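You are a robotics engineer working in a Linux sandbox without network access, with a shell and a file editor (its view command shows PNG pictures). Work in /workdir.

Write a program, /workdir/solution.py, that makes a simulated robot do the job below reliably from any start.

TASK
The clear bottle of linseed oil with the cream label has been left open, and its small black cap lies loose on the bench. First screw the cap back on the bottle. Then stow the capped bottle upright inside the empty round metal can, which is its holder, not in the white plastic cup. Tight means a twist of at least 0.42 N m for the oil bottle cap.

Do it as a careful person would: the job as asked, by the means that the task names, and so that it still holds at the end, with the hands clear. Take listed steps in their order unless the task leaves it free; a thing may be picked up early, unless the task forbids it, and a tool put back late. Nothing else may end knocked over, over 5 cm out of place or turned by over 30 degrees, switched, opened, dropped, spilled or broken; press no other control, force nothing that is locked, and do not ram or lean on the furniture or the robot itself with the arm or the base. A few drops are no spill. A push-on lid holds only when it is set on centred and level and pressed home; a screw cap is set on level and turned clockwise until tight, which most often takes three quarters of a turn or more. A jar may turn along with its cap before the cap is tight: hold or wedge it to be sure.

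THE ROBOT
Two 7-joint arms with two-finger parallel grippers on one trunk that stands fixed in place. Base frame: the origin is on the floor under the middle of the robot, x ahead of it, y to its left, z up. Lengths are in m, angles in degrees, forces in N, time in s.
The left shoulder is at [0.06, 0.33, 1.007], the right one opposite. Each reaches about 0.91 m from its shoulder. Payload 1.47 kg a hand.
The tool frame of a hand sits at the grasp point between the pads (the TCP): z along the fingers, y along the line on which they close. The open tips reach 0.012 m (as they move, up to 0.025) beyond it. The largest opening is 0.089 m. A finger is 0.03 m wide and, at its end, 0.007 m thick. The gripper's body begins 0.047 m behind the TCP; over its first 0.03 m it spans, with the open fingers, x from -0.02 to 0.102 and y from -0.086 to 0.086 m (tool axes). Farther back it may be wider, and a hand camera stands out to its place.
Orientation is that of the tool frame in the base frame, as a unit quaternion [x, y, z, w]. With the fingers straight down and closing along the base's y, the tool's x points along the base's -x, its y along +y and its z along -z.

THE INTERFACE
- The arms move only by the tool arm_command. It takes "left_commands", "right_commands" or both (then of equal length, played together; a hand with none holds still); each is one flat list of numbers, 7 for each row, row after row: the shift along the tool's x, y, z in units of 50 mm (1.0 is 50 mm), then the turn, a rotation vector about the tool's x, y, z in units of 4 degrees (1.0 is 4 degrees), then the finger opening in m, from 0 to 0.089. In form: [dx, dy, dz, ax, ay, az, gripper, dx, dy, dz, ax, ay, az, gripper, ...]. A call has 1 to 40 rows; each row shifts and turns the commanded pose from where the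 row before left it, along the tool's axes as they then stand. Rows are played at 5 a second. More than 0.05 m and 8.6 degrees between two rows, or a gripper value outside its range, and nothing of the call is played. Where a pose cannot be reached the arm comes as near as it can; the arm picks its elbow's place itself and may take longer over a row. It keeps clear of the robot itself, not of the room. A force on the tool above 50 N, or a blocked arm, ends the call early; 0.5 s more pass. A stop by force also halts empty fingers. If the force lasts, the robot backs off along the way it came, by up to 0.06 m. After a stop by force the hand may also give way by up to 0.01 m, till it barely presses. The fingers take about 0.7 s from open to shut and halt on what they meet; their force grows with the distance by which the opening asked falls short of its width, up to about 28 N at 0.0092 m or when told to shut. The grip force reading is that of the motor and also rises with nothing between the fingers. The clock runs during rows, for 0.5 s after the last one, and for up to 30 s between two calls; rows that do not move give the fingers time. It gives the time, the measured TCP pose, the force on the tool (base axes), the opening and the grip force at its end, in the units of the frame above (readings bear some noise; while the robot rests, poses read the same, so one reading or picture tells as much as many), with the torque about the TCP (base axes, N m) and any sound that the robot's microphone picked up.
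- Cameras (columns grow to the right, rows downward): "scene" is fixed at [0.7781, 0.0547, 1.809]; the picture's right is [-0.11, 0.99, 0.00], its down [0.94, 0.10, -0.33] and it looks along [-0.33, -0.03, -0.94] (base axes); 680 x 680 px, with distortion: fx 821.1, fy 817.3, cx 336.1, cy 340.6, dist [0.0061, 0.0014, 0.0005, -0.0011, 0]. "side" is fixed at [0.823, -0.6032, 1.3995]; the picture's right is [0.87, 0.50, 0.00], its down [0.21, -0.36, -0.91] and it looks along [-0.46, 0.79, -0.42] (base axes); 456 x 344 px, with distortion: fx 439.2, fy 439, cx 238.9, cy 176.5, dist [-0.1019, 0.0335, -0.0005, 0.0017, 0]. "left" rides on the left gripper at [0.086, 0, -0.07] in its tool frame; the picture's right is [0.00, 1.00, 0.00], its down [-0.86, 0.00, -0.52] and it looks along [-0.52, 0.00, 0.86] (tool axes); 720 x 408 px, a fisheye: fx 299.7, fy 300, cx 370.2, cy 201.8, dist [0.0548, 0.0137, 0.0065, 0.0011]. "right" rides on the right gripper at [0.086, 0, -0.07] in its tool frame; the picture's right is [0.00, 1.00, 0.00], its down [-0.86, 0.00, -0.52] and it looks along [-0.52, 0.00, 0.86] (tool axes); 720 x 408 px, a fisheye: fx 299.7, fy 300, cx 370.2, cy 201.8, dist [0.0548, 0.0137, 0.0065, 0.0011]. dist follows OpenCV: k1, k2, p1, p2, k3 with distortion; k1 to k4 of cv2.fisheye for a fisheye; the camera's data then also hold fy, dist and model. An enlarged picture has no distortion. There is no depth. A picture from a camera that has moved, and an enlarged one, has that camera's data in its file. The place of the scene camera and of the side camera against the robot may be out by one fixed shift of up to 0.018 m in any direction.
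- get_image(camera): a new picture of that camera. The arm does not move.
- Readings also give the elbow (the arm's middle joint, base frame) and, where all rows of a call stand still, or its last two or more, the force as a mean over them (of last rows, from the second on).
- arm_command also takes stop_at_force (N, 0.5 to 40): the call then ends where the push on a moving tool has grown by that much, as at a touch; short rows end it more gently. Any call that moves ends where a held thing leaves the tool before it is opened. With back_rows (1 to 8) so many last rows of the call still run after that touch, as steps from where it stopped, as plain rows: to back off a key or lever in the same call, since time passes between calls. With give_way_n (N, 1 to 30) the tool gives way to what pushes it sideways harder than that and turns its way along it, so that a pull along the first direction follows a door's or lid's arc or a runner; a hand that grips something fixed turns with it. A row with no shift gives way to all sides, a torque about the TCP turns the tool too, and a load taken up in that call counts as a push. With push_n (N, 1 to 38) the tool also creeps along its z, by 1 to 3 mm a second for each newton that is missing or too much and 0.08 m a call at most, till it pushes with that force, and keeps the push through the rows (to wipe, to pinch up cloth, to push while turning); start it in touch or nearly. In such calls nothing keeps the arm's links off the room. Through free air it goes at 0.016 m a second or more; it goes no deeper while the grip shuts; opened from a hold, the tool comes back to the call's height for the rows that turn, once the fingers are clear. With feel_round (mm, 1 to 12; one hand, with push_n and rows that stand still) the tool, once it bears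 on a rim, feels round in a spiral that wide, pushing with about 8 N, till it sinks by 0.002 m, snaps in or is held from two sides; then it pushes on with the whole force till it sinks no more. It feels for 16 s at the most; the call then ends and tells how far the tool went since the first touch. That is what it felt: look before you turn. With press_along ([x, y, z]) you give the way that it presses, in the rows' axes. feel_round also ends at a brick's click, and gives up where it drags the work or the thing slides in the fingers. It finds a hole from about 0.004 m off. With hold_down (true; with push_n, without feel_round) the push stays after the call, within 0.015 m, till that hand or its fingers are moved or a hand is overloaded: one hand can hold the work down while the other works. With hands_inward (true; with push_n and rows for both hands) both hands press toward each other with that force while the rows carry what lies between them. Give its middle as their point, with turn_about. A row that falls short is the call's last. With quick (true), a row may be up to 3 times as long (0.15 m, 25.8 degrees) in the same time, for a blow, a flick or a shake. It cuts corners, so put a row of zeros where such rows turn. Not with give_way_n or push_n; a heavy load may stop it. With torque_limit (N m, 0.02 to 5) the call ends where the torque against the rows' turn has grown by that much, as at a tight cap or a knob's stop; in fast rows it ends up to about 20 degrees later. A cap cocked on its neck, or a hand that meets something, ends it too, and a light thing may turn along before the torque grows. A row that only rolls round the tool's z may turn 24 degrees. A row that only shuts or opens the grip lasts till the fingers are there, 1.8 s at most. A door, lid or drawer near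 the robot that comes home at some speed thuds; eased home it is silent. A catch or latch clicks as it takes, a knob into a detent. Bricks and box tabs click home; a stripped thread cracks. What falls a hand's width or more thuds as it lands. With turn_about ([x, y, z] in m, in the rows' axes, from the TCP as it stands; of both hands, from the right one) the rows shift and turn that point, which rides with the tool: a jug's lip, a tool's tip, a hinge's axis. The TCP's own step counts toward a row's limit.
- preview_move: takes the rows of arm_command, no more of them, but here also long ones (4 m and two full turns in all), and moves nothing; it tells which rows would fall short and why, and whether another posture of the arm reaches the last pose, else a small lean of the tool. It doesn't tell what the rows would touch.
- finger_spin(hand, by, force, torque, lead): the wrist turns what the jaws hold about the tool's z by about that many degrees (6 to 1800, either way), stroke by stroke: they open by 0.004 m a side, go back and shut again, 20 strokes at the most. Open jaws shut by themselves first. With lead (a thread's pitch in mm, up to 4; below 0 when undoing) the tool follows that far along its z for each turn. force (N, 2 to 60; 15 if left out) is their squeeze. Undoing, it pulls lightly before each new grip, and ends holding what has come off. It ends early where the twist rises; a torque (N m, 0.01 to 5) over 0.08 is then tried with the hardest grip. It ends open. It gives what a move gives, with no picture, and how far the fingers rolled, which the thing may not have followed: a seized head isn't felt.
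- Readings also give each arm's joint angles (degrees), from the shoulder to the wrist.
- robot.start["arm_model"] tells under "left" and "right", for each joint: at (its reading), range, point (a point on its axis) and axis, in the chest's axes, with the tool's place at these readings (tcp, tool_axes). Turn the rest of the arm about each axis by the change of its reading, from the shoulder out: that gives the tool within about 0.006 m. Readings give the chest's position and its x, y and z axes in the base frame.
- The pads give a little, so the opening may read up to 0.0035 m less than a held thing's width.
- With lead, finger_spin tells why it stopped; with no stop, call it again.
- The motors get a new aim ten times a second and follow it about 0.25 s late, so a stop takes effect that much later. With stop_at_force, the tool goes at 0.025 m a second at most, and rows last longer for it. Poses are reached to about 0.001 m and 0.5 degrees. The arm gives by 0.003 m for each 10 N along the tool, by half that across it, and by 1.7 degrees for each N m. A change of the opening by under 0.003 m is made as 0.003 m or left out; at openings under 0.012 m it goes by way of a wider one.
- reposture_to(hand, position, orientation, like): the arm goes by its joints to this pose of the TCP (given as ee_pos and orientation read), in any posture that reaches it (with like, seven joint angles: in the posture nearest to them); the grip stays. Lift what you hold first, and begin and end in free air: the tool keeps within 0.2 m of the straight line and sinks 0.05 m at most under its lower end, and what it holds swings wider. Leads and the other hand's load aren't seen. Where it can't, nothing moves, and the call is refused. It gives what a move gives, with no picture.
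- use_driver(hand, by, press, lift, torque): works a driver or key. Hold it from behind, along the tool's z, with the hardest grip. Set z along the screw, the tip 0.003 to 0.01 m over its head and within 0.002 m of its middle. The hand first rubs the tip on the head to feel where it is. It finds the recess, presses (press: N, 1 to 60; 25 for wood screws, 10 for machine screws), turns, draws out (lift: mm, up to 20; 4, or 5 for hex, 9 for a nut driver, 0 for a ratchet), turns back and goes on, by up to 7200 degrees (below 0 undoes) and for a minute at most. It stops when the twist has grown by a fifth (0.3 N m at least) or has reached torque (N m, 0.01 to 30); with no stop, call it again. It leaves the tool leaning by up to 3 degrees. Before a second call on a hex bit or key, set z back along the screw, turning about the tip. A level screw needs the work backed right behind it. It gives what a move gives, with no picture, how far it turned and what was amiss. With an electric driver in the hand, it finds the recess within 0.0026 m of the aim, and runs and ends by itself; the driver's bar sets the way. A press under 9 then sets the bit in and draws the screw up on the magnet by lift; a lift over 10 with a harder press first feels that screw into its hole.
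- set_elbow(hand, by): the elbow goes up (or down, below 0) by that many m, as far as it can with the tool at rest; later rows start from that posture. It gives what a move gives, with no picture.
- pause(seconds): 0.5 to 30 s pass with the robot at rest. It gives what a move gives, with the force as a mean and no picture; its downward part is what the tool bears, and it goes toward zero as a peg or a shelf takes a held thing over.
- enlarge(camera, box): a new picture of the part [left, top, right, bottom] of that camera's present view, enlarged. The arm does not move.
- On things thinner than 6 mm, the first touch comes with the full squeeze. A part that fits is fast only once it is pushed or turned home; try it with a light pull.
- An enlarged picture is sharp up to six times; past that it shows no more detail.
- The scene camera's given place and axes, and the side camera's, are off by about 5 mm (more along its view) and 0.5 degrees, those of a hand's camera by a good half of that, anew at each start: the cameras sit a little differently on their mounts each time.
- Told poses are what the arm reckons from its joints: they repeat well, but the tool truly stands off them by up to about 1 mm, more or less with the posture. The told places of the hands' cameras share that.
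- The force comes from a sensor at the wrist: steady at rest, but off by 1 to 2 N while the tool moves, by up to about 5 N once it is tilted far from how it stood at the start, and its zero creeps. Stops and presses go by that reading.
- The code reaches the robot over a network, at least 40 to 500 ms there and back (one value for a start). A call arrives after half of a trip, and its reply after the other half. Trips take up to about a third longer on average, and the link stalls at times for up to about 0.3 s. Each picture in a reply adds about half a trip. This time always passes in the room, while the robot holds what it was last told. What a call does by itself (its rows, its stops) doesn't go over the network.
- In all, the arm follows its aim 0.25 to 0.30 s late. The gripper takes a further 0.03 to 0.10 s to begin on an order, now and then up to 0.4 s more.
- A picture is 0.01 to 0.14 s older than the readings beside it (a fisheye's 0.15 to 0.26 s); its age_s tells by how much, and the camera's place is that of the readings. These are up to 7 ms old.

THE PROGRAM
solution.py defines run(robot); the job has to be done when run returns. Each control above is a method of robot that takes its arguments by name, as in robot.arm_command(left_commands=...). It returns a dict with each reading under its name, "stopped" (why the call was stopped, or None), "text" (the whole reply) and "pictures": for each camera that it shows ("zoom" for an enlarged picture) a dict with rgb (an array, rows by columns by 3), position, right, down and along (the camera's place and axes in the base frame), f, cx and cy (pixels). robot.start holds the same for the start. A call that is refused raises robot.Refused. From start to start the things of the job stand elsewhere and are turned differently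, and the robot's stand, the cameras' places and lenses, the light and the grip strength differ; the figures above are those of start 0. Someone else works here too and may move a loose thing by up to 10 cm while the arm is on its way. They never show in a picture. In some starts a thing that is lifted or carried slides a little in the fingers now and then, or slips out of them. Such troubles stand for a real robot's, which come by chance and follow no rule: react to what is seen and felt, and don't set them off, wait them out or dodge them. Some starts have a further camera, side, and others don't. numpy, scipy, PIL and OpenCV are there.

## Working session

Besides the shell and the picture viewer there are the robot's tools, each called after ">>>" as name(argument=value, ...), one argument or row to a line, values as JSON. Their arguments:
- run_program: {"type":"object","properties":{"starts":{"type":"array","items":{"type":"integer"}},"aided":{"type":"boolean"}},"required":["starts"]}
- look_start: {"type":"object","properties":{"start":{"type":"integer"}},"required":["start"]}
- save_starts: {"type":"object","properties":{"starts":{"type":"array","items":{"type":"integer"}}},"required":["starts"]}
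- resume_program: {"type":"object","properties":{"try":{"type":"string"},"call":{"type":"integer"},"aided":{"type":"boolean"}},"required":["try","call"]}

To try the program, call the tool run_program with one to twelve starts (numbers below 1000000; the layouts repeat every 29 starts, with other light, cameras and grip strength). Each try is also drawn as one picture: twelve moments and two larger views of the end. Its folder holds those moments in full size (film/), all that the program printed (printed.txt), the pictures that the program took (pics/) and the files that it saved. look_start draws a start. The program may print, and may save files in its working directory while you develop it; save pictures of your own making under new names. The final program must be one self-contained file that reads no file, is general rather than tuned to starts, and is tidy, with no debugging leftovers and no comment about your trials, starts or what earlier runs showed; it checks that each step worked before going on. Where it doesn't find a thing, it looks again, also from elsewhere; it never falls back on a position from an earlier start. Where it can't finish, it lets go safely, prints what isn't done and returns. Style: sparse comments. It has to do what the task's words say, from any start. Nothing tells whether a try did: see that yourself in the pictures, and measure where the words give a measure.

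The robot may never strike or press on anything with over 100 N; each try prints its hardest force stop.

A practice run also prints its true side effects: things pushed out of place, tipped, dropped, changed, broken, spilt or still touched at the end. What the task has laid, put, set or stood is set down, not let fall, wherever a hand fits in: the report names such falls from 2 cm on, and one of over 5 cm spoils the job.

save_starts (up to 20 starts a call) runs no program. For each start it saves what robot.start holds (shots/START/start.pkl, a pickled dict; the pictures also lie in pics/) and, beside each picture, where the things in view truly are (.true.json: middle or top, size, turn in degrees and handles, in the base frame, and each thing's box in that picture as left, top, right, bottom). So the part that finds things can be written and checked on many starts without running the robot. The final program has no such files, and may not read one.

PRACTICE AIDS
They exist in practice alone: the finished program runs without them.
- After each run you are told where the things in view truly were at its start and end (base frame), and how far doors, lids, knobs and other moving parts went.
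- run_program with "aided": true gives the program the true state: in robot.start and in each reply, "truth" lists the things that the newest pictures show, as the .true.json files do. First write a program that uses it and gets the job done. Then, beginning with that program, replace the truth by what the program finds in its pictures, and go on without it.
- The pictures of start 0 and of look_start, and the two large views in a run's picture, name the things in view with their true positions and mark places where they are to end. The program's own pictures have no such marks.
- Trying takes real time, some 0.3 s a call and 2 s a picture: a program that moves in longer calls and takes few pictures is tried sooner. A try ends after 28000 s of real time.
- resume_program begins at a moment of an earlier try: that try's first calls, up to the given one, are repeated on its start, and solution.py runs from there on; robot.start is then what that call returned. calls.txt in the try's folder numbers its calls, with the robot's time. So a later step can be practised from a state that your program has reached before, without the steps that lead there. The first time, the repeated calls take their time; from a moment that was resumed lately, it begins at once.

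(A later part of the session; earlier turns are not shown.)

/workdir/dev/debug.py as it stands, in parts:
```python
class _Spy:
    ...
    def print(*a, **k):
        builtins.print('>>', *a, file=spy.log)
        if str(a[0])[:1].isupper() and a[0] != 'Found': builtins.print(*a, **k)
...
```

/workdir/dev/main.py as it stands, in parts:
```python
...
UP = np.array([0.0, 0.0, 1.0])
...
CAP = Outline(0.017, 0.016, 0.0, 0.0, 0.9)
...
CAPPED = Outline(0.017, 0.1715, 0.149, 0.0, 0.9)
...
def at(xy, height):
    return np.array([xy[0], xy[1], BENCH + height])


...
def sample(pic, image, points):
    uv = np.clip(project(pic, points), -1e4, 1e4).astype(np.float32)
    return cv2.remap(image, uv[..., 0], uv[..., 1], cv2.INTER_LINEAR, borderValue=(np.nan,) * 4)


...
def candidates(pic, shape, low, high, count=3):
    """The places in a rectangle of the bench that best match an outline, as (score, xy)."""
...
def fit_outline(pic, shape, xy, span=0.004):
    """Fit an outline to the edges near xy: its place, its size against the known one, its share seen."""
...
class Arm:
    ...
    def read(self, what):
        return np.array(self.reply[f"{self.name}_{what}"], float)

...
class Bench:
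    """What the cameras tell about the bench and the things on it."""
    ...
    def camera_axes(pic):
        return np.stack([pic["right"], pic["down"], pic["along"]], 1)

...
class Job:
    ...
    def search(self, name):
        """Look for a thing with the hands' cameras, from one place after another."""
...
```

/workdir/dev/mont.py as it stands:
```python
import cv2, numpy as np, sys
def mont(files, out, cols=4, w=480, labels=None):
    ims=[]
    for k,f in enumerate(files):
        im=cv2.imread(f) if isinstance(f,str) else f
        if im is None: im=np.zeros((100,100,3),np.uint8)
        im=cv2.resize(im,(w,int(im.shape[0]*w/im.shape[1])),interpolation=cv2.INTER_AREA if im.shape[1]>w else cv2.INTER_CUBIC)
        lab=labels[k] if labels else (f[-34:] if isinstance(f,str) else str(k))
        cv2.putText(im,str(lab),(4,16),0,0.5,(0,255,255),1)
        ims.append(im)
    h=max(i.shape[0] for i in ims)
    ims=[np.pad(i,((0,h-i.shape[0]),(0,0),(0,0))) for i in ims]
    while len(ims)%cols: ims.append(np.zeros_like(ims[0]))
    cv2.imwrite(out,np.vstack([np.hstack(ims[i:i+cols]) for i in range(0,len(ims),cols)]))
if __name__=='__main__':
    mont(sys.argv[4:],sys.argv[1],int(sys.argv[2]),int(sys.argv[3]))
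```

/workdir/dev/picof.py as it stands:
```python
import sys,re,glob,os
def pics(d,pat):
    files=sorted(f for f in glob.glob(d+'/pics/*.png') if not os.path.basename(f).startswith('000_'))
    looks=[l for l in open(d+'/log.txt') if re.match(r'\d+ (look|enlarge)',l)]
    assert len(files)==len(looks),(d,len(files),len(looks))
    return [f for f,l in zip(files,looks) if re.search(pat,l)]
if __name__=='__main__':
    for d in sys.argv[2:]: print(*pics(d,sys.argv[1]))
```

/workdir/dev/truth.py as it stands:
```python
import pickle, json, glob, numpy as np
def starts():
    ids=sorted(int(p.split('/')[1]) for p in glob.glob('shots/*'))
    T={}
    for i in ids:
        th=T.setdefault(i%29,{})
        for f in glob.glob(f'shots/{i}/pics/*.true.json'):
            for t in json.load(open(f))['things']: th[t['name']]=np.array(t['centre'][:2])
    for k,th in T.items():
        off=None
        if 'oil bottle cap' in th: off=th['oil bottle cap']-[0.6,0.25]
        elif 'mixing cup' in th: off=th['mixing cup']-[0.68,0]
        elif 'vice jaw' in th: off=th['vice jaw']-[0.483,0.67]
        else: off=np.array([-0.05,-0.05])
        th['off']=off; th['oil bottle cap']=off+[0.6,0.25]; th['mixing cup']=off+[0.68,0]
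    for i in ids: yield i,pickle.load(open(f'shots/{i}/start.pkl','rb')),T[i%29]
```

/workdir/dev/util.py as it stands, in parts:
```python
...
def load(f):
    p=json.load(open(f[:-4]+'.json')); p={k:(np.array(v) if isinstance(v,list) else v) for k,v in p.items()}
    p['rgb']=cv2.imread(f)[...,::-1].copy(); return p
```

View /tmp/m.png

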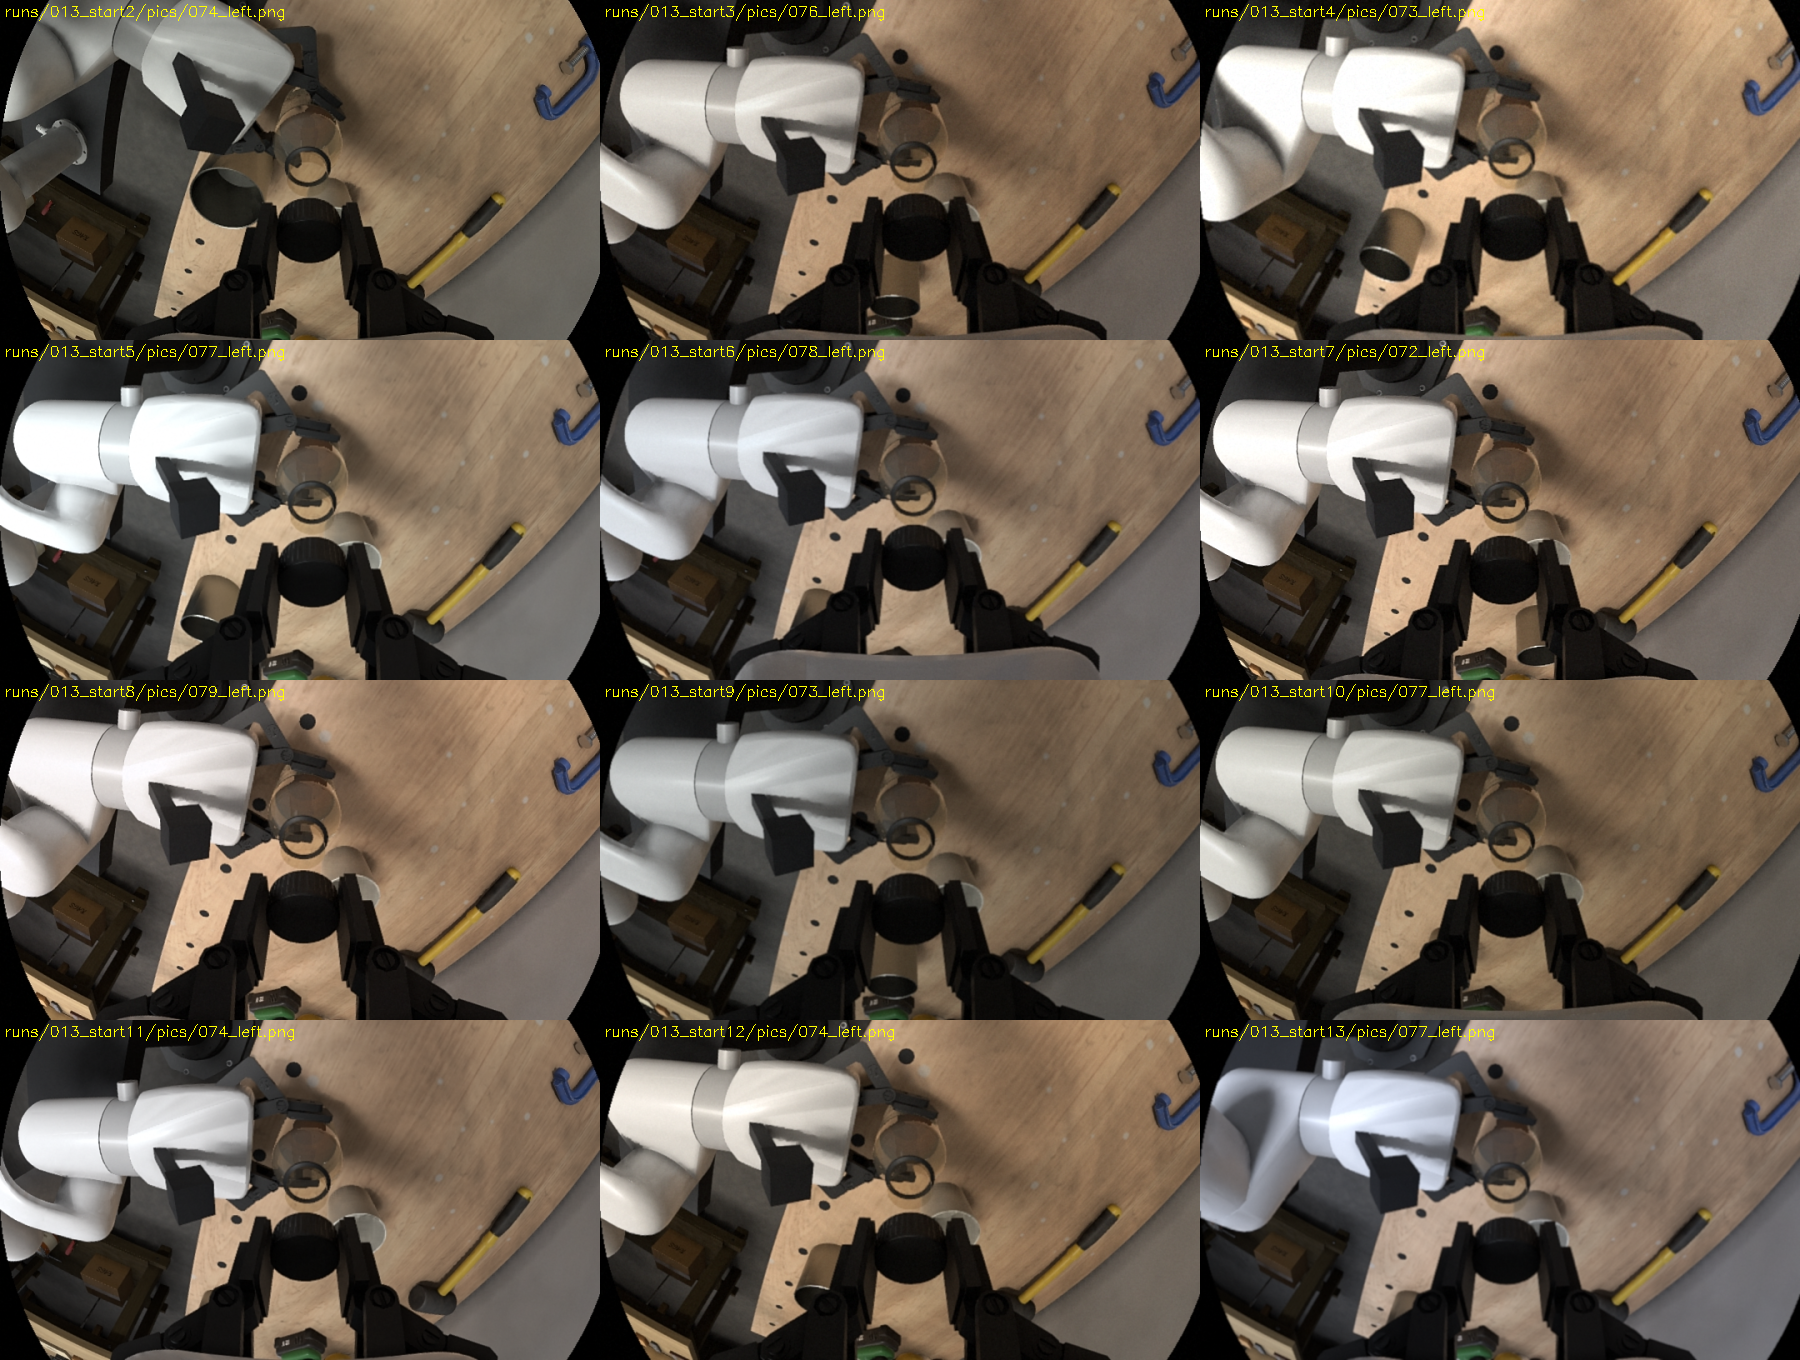

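```bash
cd /workdir && cat > dev/moved.py <<'E'
import sys,re,numpy as np
for d in sys.argv[1:]:
    pos={}
    for l in open(d+'/log.txt'):
        for k,v,t in re.findall(r'#(\w+)\[([^\]]*)\]\^(\w+)',l):
            v=np.array(eval(v))
            g=re.search(r' g(\S+) q',l)
            if k in pos and np.linalg.norm(v-pos[k])>0.004 and (k in('can','cup') or not (g and float(g[1])>12)):
                print(d,l[:60],k,pos[k],v,t)
            pos[k]=v
E
python3 dev/moved.py runs/012_start{0,1} runs/013_start{2..13}; cat dev/util.py; cat > /tmp/t.py <<'E'
import sys; sys.path.insert(0,'dev')
from main import *
from util import load
from picof import pics
for s,xy in ((7,(0.5287,0.0422)),(9,(0.5182,0.0471)),(10,(0.5187,0.0804)),(12,(0.5228,0.0749))):
    f=pics(f'runs/013_start{s}','look<check<reach_bottle<stow')[1]
    p=load(f); xy=np.array(xy)
    for sc,c in candidates(p,CAPPED,xy-0.022,xy+0.022,1): print(f,sc,c,fit_outline(p,CAPPED,c), np.linalg.norm(at(c,0.17)-p['position']))
E
python3 /tmp/t.py
```

```text
runs/012_start1 109 set_grip<clasp_bottle<stow  t172.8 r [0.55,0.101,0.9952] cap [0.558 0.1   1.044] [0.555 0.104 1.044] 1
runs/012_start1 113 move<stow  t179.3 r [0.5555,-0.0416,1.101] F[0.8,-0.8,-1 can [ 0.561 -0.036  0.925] [ 0.56  -0.033  0.928] 5
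runs/012_start1 115 lower<stow  t184.3 r [0.5553,-0.041,1.0277] F[1.2,-0.2,- can [ 0.56  -0.033  0.928] [ 0.559 -0.022  0.925] 0
runs/012_start1 120 set_grip<withdraw<let_go  t190.2 r [0.555,-0.0412,1.0278 bottle [ 0.558 -0.032  0.971] [ 0.557 -0.011  0.968] 0
runs/012_start1 120 set_grip<withdraw<let_go  t190.2 r [0.555,-0.0412,1.0278 cap [ 0.558 -0.052  1.048] [ 0.557 -0.011  1.048] 0
runs/013_start4 149 set_grip<withdraw<stow  t241.6 r [0.5208,-0.2502,1.0006] cap [ 0.52  -0.25   1.048] [ 0.524 -0.247  1.048] 0
runs/013_start6 103 set_grip<withdraw<let_go  t164.1 r [0.5153,0.0448,1.0643 cap [0.519 0.049 1.044] [0.515 0.051 1.044] 0
runs/013_start10 122 set_grip<withdraw<stow  t192.0 r [0.5774,-0.2484,0.9975] cap [ 0.581 -0.248  1.048] [ 0.578 -0.252  1.048] 0
import sys, json, glob
import numpy as np, cv2
from mont import mont
def load(f):
    p=json.load(open(f[:-4]+'.json')); p={k:(np.array(v) if isinstance(v,list) else v) for k,v in p.items()}
    p['rgb']=cv2.imread(f)[...,::-1].copy(); return p
runs/013_start7/pics/108_right.png 0.9978581070899963 [0.5247 0.0397] Fit(xy=array([0.52605005, 0.04044317]), scale=np.float64(0.8884420551360774), share=np.float64(0.5972222222222222), against=np.float64(0.4027777777777778)) 0.09997239619014846
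runs/013_start9/pics/108_right.png 0.9999998211860657 [0.5157 0.0461] Fit(xy=array([0.51772779, 0.04628726]), scale=np.float64(0.8902889249051632), share=np.float64(0.6944444444444444), against=np.float64(0.3055555555555556)) 0.10263503300530488
runs/013_start10/pics/113_right.png 0.9999998211860657 [0.5177 0.0794] Fit(xy=array([0.5176478 , 0.07944344]), scale=np.float64(0.9044858353076373), share=np.float64(0.7916666666666666), against=np.float64(0.20833333333333334)) 0.10320218020952845
runs/013_start12/pics/109_right.png 0.9966014623641968 [0.5203 0.0739] Fit(xy=array([0.52163381, 0.07443018]), scale=np.float64(0.8927095198650125), share=np.float64(0.6388888888888888), against=np.float64(0.3611111111111111)) 0.10243554070731509
```

```bash
cd /workdir && for d in runs/012_start{0,1} runs/013_start{2..13}; do echo -n "$d: "; grep -E "^>> (twist|touch|felt|turned|mount|right mount|work|fetch)" $d/log.txt | awk '{ if ($2=="twist") printf "%s ", $3; else if ($2=="turned") printf "T%.0f/%.4f ", $3,$4; else if ($2=="touch"||$2=="felt") printf "%s %.4f ", $2,$3; else if ($2=="work") printf "work %s ", $3; else if ($2=="fetch") printf "%s %.2f ", $3,$5}'; echo; done; grep -h "mount" runs/013_start*/log.txt | cut -c1-40 | paste - - - - ; python3 - <<'E'
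import pickle,numpy as np
s=pickle.load(open('/workdir/shots/0/start.pkl','rb'))
print(s['arm_model']['left']); print(s['arm_model']['right']['range'])
E
```

```text
runs/012_start0: work 0.2 left 0.01 touch 0.1682 felt 0.1585 T120/0.1572 T240/0.1560 T253/0.1559 0.33 0.48 0.57 0.66 
runs/012_start1: work 0.29 left 0.00 touch 0.1672 felt 0.1577 T120/0.1565 T240/0.1549 T253/0.1547 0.33 0.48 0.58 0.67 
runs/013_start2: work 0.53 left 0.00 touch 0.1682 felt 0.1588 T120/0.1578 T240/0.1567 T252/0.1566 0.41 0.48 0.58 0.62 
runs/013_start3: work 0.22 left 0.00 touch 0.1671 felt 0.1578 T120/0.1565 T240/0.1552 T253/0.1551 0.36 0.5 0.59 0.69 
runs/013_start4: work 0.21 left 0.00 touch 0.1663 felt 0.1571 T120/0.1560 T240/0.1546 T253/0.1541 0.4 0.49 0.6 0.68 
runs/013_start5: work 0.22 left 0.00 touch 0.1679 felt 0.1584 T120/0.1571 T240/0.1558 T252/0.1557 0.41 0.51 0.58 0.69 
runs/013_start6: work 0.22 left 0.00 touch 0.1676 felt 0.1580 T120/0.1568 T240/0.1556 T253/0.1555 0.35 0.53 0.62 
runs/013_start7: work 0.22 left 0.02 touch 0.1671 felt 0.1574 T120/0.1562 T240/0.1548 T253/0.1545 0.43 0.52 0.6 0.69 
runs/013_start8: work 0.2 left 0.00 touch 0.1671 felt 0.1576 T120/0.1563 T240/0.1552 T252/0.1549 0.4 0.5 0.6 0.69 
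runs/013_start9: work 0.21 left 0.01 touch 0.1581 T120/0.1571 T240/0.1557 T252/0.1555 0.3 0.46 0.53 0.61 
runs/013_start10: work 0.2 left 0.00 touch 0.1678 felt 0.1587 T120/0.1574 T240/0.1561 T252/0.1559 0.4 0.49 0.58 0.7 
runs/013_start11: work 0.24 left 0.00 touch 0.1589 T120/0.1573 T240/0.1559 T267/0.1556 0.4 0.51 0.59 0.7 
runs/013_start12: work 0.2 left 0.02 touch 0.1681 felt 0.1586 T120/0.1575 T240/0.1563 T253/0.1561 0.4 0.49 0.57 0.68 
runs/013_start13: work 0.21 left 0.00 
>> mount [-1.5 -0.9 -2.2] [0.5189769  0.	73 tighten  t115.7 l [0.5194,0.0745,1.06	>> turned 252.25144607413938 0.155899999	>> right mount [ 7.   1.5 -6.5] [ 0.5831
>> mount [ 2.  -1.7 -0.1] [ 0.52410604 -	68 tighten  t106.3 l [0.5244,-0.0155,1.0	>> turned 267.2720212533556 0.1556 stopp	>> right mount [ 0.9 -0.6 -2.7] [ 0.5079
>> mount [-1.4 -1.   5.7] [0.52430996 0.	69 tighten  t125.4 l [0.5238,0.0776,1.06	>> turned 252.86393845864072 0.156099999	>> mount [ 0.9 -3.3 -1.6] [0.57650024 0.
>> mount [-0.2 -4.6 -4.8] [0.5331077  0.	69 tighten  t120.6 l [0.5313,0.0561,1.06	>> turned 252.35170990991156 0.156600000	>> right mount [ 4.7  0.5 -0.9] [ 0.4927
>> right mount [ 3.9  0.4 -1.5] [ 0.4928	>> mount [-3.5 -2.  -2. ] [0.52128808 0.	73 tighten  t109.7 l [0.5202,0.0451,1.06	>> turned 252.96487149345862 0.155100000
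>> right mount [ 2.5 -2.3  1.5] [ 0.6570	>> mount [-2.5 -1.8 -3.1] [0.57788976 0.	68 tighten  t113.3 l [0.575,0.0458,1.061	>> turned 252.61443467518177 0.154099999
>> right mount [-0.2 -0.8 -0. ] [ 0.5230	>> right mount [-0.6 -0.8  0.1] [ 0.5237	>> right mount [-0.4 -1.9  0.8] [ 0.5245	>> mount [-2.3 -3.7  4.3] [0.52331319 0.
74 tighten  t108.0 l [0.5224,0.0439,1.06	>> turned 252.3562350010917 0.1556999999	>> right mount [-1.7  0.3 -4.7] [ 0.5021	>> right mount [-1.4 -0.7 -3.3] [ 0.5028
>> mount [-2.9  2.2 -6.2] [0.51868364 0.	73 tighten  t119.8 l [0.5193,0.044,1.062	>> turned 253.12295283166836 0.1555 stop	>> right mount [3.3 0.7 3. ] [ 0.5126751
>> right mount [2.1 1.2 2.3] [ 0.5130606	>> mount [ 2.1 -3.  -0.1] [0.52924178 0.	67 tighten  t122.1 l [0.5296,0.0425,1.06	>> turned 252.76761025124216 0.154500000
>> mount [2.2 0.6 6.2] [0.51774016 0.080	75 tighten  t116.6 l [0.5168,0.0801,1.06	>> turned 251.6355197293751 0.1549000000	>> right mount [ 2.  -0.4 -1.3] [ 0.5747
>> mount [-0.1 -1.4  5.3] [0.51652968 0.	68 tighten  t106.7 l [0.5164,0.0451,1.06	>> turned 252.34886880582593 0.1555 stop	>> right mount [ 0.7  1.5 -7.9] [ 0.6414
{'at': [65.19, -22.91, -24.58, 90.69, -9.93, 110.05, -141.09], 'range': [[-175.0, 175.0], [-116.0, 118.0], [-175.0, 175.0], [-3.0, 181.0], [-175.0, 175.0], [-95.0, 178.0], [-175.0, 175.0]], 'point': [[0.06, 0.33, 0.0], [0.06, 0.33, 0.0], [0.0121, 0.4335, 0.2699], [0.0504, 0.4028, 0.2885], [0.2888, 0.2275, 0.4776], [0.2888, 0.2275, 0.4776], [0.348, 0.1798, 0.3806]], 'axis': [[0.0, 0.0, -1.0], [0.9077, 0.4197, 0.0], [0.1633, -0.3533, -0.9211], [0.6646, 0.7294, -0.1619], [-0.731, 0.59, -0.3428], [0.628, 0.7782, 0.0], [0.0, 0.0, 1.0]], 'slides': [False, False, False, False, False, False, False], 'tcp': [0.348, 0.1798, 0.2308], 'tool_axes': [[-1.0, 0.0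, 0.0], [0.0, 1.0, 0.0], [0.0, 0.0, -1.0]]}
[[-175.0, 175.0], [-116.0, 118.0], [-175.0, 175.0], [-3.0, 181.0], [-175.0, 175.0], [-95.0, 178.0], [-175.0, 175.0]]
```

```bash
cd /workdir && python3 - <<'E'
import sys; sys.path.insert(0,'dev')
import numpy as np
from truth import starts
L=[];R=[];J=[]
for i,s,t in starts():
    L.append(s['left_ee_pos']);R.append(s['right_ee_pos']);J.append(s['left_joint angles']+s['right_joint angles'])
    if int(i)<20: print(i,{k:np.round(v,3).tolist() for k,v in t.items()})
print(np.min(L,0),np.max(L,0),np.min(R,0),np.max(R,0));print(np.min(J,0),np.max(J,0))
E
cp dev/p3_job.py dev/p3_job_v1.py; cp dev/p2_arm.py dev/p2_arm_v1.py
```

```text
0 {'linseed oil bottle': [0.692, 0.105], 'quench can': [0.532, -0.164], 'oil bottle cap': [0.6, 0.25], 'mixing cup': [0.68, 0.0], 'off': [0.0, 0.0]}
1 {'linseed oil bottle': [0.793, 0.023], 'quench can': [0.561, -0.036], 'mixing cup': [0.68, -0.1], 'oil bottle cap': [0.6, 0.15], 'off': [0.0, -0.1]}
2 {'linseed oil bottle': [0.72, 0.071], 'quench can': [0.493, -0.062], 'oil bottle cap': [0.55, 0.2], 'mixing cup': [0.63, -0.05], 'off': [-0.05, -0.05]}
3 {'linseed oil bottle': [0.774, 0.171], 'quench can': [0.651, -0.257], 'oil bottle cap': [0.55, 0.2], 'vice screw bar': [0.358, 0.62], 'vice jaw': [0.433, 0.62], 'mixing cup': [0.63, -0.05], 'off': [-0.05, -0.05]}
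4 {'linseed oil bottle': [0.776, 0.147], 'quench can': [0.522, -0.245], 'vice jaw': [0.483, 0.62], 'vice screw bar': [0.408, 0.62], 'mixing cup': [0.68, -0.05], 'oil bottle cap': [0.6, 0.2], 'off': [0.0, -0.05]}
5 {'linseed oil bottle': [0.677, 0.184], 'quench can': [0.498, -0.286], 'vice jaw': [0.433, 0.62], 'vice screw bar': [0.358, 0.62], 'mixing cup': [0.63, -0.05], 'oil bottle cap': [0.55, 0.2], 'off': [-0.05, -0.05]}
6 {'linseed oil bottle': [0.61, 0.112], 'quench can': [0.512, -0.332], 'oil bottle cap': [0.55, 0.2], 'mixing cup': [0.63, -0.05], 'off': [-0.05, -0.05]}
7 {'linseed oil bottle': [0.706, 0.043], 'quench can': [0.757, -0.247], 'oil bottle cap': [0.55, 0.2], 'mixing cup': [0.63, -0.05], 'off': [-0.05, -0.05]}
8 {'linseed oil bottle': [0.723, 0.221], 'quench can': [0.571, -0.312], 'oil bottle cap': [0.55, 0.25], 'vice jaw': [0.433, 0.67], 'vice screw bar': [0.358, 0.67], 'mixing cup': [0.63, 0.0], 'off': [-0.05, 0.0]}
9 {'linseed oil bottle': [0.643, 0.055], 'quench can': [0.641, -0.256], 'mixing cup': [0.63, -0.05], 'oil bottle cap': [0.55, 0.2], 'off': [-0.05, -0.05]}
10 {'linseed oil bottle': [0.717, 0.189], 'quench can': [0.582, -0.247], 'mixing cup': [0.63, 0.0], 'oil bottle cap': [0.55, 0.25], 'vice screw bar': [0.358, 0.67], 'vice jaw': [0.433, 0.67], 'off': [-0.05, 0.0]}
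11 {'linseed oil bottle': [0.595, 0.048], 'quench can': [0.507, -0.448], 'vice jaw': [0.433, 0.57], 'vice screw bar': [0.358, 0.57], 'off': [-0.05, -0.1], 'oil bottle cap': [0.55, 0.15], 'mixing cup': [0.63, -0.1]}
12 {'linseed oil bottle': [0.694, 0.097], 'quench can': [0.54, -0.21], 'oil bottle cap': [0.55, 0.25], 'mixing cup': [0.63, 0.0], 'vice jaw': [0.433, 0.67], 'vice screw bar': [0.358, 0.67], 'off': [-0.05, 0.0]}
13 {'linseed oil bottle': [0.743, 0.102], 'quench can': [0.599, -0.411], 'oil bottle cap': [0.6, 0.2], 'vice jaw': [0.483, 0.62], 'vice screw bar': [0.408, 0.62], 'off': [0.0, -0.05], 'mixing cup': [0.68, -0.05]}
14 {'linseed oil bottle': [0.602, 0.008], 'quench can': [0.516, -0.316], 'oil bottle cap': [0.55, 0.15], 'mixing cup': [0.63, -0.1], 'off': [-0.05, -0.1]}
15 {'linseed oil bottle': [0.627, 0.017], 'quench can': [0.489, -0.343], 'vice jaw': [0.433, 0.57], 'vice screw bar': [0.358, 0.57], 'oil bottle cap': [0.55, 0.15], 'mixing cup': [0.63, -0.1], 'cordless drill': [0.722, -0.546], 'off': [-0.05, -0.1]}
16 {'linseed oil bottle': [0.658, 0.164], 'quench can': [0.57, -0.403], 'vice jaw': [0.433, 0.62], 'vice screw bar': [0.358, 0.62], 'off': [-0.05, -0.05], 'oil bottle cap': [0.55, 0.2], 'mixing cup': [0.63, -0.05]}
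17 {'linseed oil bottle': [0.667, 0.095], 'quench can': [0.825, -0.275], 'mixing cup': [0.68, -0.05], 'vice screw bar': [0.408, 0.62], 'vice jaw': [0.483, 0.62], 'off': [0.0, -0.05], 'oil bottle cap': [0.6, 0.2]}
18 {'linseed oil bottle': [0.694, 0.075], 'quench can': [0.493, -0.06], 'mixing cup': [0.63, -0.05], 'oil bottle cap': [0.55, 0.2], 'off': [-0.05, -0.05]}
19 {'linseed oil bottle': [0.806, 0.163], 'quench can': [0.722, -0.169], 'oil bottle cap': [0.6, 0.25], 'vice screw bar': [0.408, 0.67], 'vice jaw': [0.483, 0.67], 'off': [0.0, 0.0], 'mixing cup': [0.68, 0.0]}
[0.2618 0.0673 1.1608] [0.4684 0.6461 1.283 ] [ 0.2887 -0.2841  1.1826] [ 0.4164 -0.0783  1.2877]
[ -51.5  -30.9  -29.8   69.9  -14.7   94.4 -148.9   37.6  -41.7  -47.9
   72.7  -31.    98.6 -143.9] [  73.6   12.1   17.7  103.1    3.9  117.6  147.8   91.5   -9.6    4.6
  108.8    1.   121.9 -134.8]
```

```bash
cd /workdir && cat > /tmp/t.py <<'E'
import sys,re; sys.path.insert(0,'dev')
from main import *
from util import load
from picof import pics
def cap_top(pic, tcp):
    away = np.arctan2(*(tcp - pic["position"])[1::-1]) + np.linspace(-0.4, 0.4, 9)
    rim = tcp + CAP.radius * np.stack([np.cos(away), np.sin(away), 0 * away], 1)
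    depths = np.arange(0.024, -0.006, -0.0002)
    light = np.median(sample(pic, pic["rgb"].mean(2, dtype=np.float32), rim[:, None] - depths[:, None] * UP), 0)
    black=light[:10].mean()
    return depths[np.argmax(light > 1.5 * black + 10)], light[::6].round()
for s in range(2,14):
    d=f'runs/013_start{s}'
    p=load(pics(d,'look<check<seat_cap')[0])
    log=open(d+'/log.txt').read()
    m=np.array(re.search(r'>> mount \[([^\]]*)\]',log)[1].split(),float)/1000
    tcp=np.array(eval(re.findall(r'move<seat_cap +t\S+ l (\S+)',log)[1]))
    p['position']=p['position']+Bench.camera_axes(p)@m
    print(s,*cap_top(p,tcp))
E
python3 /tmp/t.py | tr -d '\n' | sed 's/\]/]\n/g; s/  */ /g'
```

```text
2 0.01240000000000007 [ 8. 8. 9. 10. 8. 9. 8. 10. 10. 7. 75. 129. 126. 125. 126. 125. 129. 131. 129. 134. 138. 140. 145. 142. 147.]
3 0.011800000000000074 [ 7. 7. 7. 7. 7. 7. 8. 8. 8. 7. 20. 68. 65. 65. 67. 65. 67. 65. 65. 66. 66. 67. 66. 66. 67.]
4 0.011200000000000078 [ 12. 12. 13. 14. 14. 13. 13. 13. 17. 15. 14. 63. 153. 155. 158. 157. 159. 164. 161. 163. 168. 175. 177. 178. 179.]
5 0.012800000000000068 [ 12. 12. 12. 12. 12. 13. 13. 13. 13. 12. 143. 152. 149. 151. 154. 153. 156. 158. 159. 164. 172. 173. 176. 178. 177.]
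6 0.012000000000000073 [ 9. 9. 9. 10. 10. 9. 9. 10. 11. 9. 37. 137. 143. 142. 139. 138. 135. 137. 136. 137. 136. 138. 141. 139. 144.]
7 0.010600000000000082 [ 10. 11. 11. 10. 10. 11. 11. 9. 12. 11. 11. 11. 142. 138. 139. 140. 143. 137. 140. 142. 147. 148. 152. 157. 164.]
8 0.011400000000000077 [ 11. 11. 12. 11. 12. 12. 11. 12. 12. 12. 8. 137. 146. 143. 145. 147. 146. 148. 151. 155. 161. 167. 166. 169. 172.]
9 0.012200000000000072 [ 6. 6. 6. 6. 7. 5. 6. 6. 7. 7. 34. 58. 60. 59. 60. 58. 61. 60. 62. 60. 59. 60. 61. 62. 61.]
10 0.013200000000000066 [ 7. 6. 7. 6. 7. 7. 7. 9. 6. 28. 109. 115. 114. 115. 113. 115. 117. 118. 116. 119. 125. 129. 131. 133. 132.]
11 0.013000000000000067 [ 7. 8. 8. 8. 7. 8. 8. 7. 8. 18. 153. 145. 144. 141. 144. 140. 142. 143. 145. 144. 142. 142. 147. 150. 152.]
12 0.012200000000000072 [ 9. 8. 9. 9. 9. 9. 9. 10. 10. 8. 42. 126. 127. 128. 129. 130. 134. 138. 138. 142. 144. 144. 147. 144. 142.]
13 0.011200000000000078 [ 8. 9. 9. 9. 9. 9. 9. 9. 10. 10. 10. 48. 123. 133. 134. 137. 138. 140. 145. 150. 153. 154. 156. 155. 160.]
```

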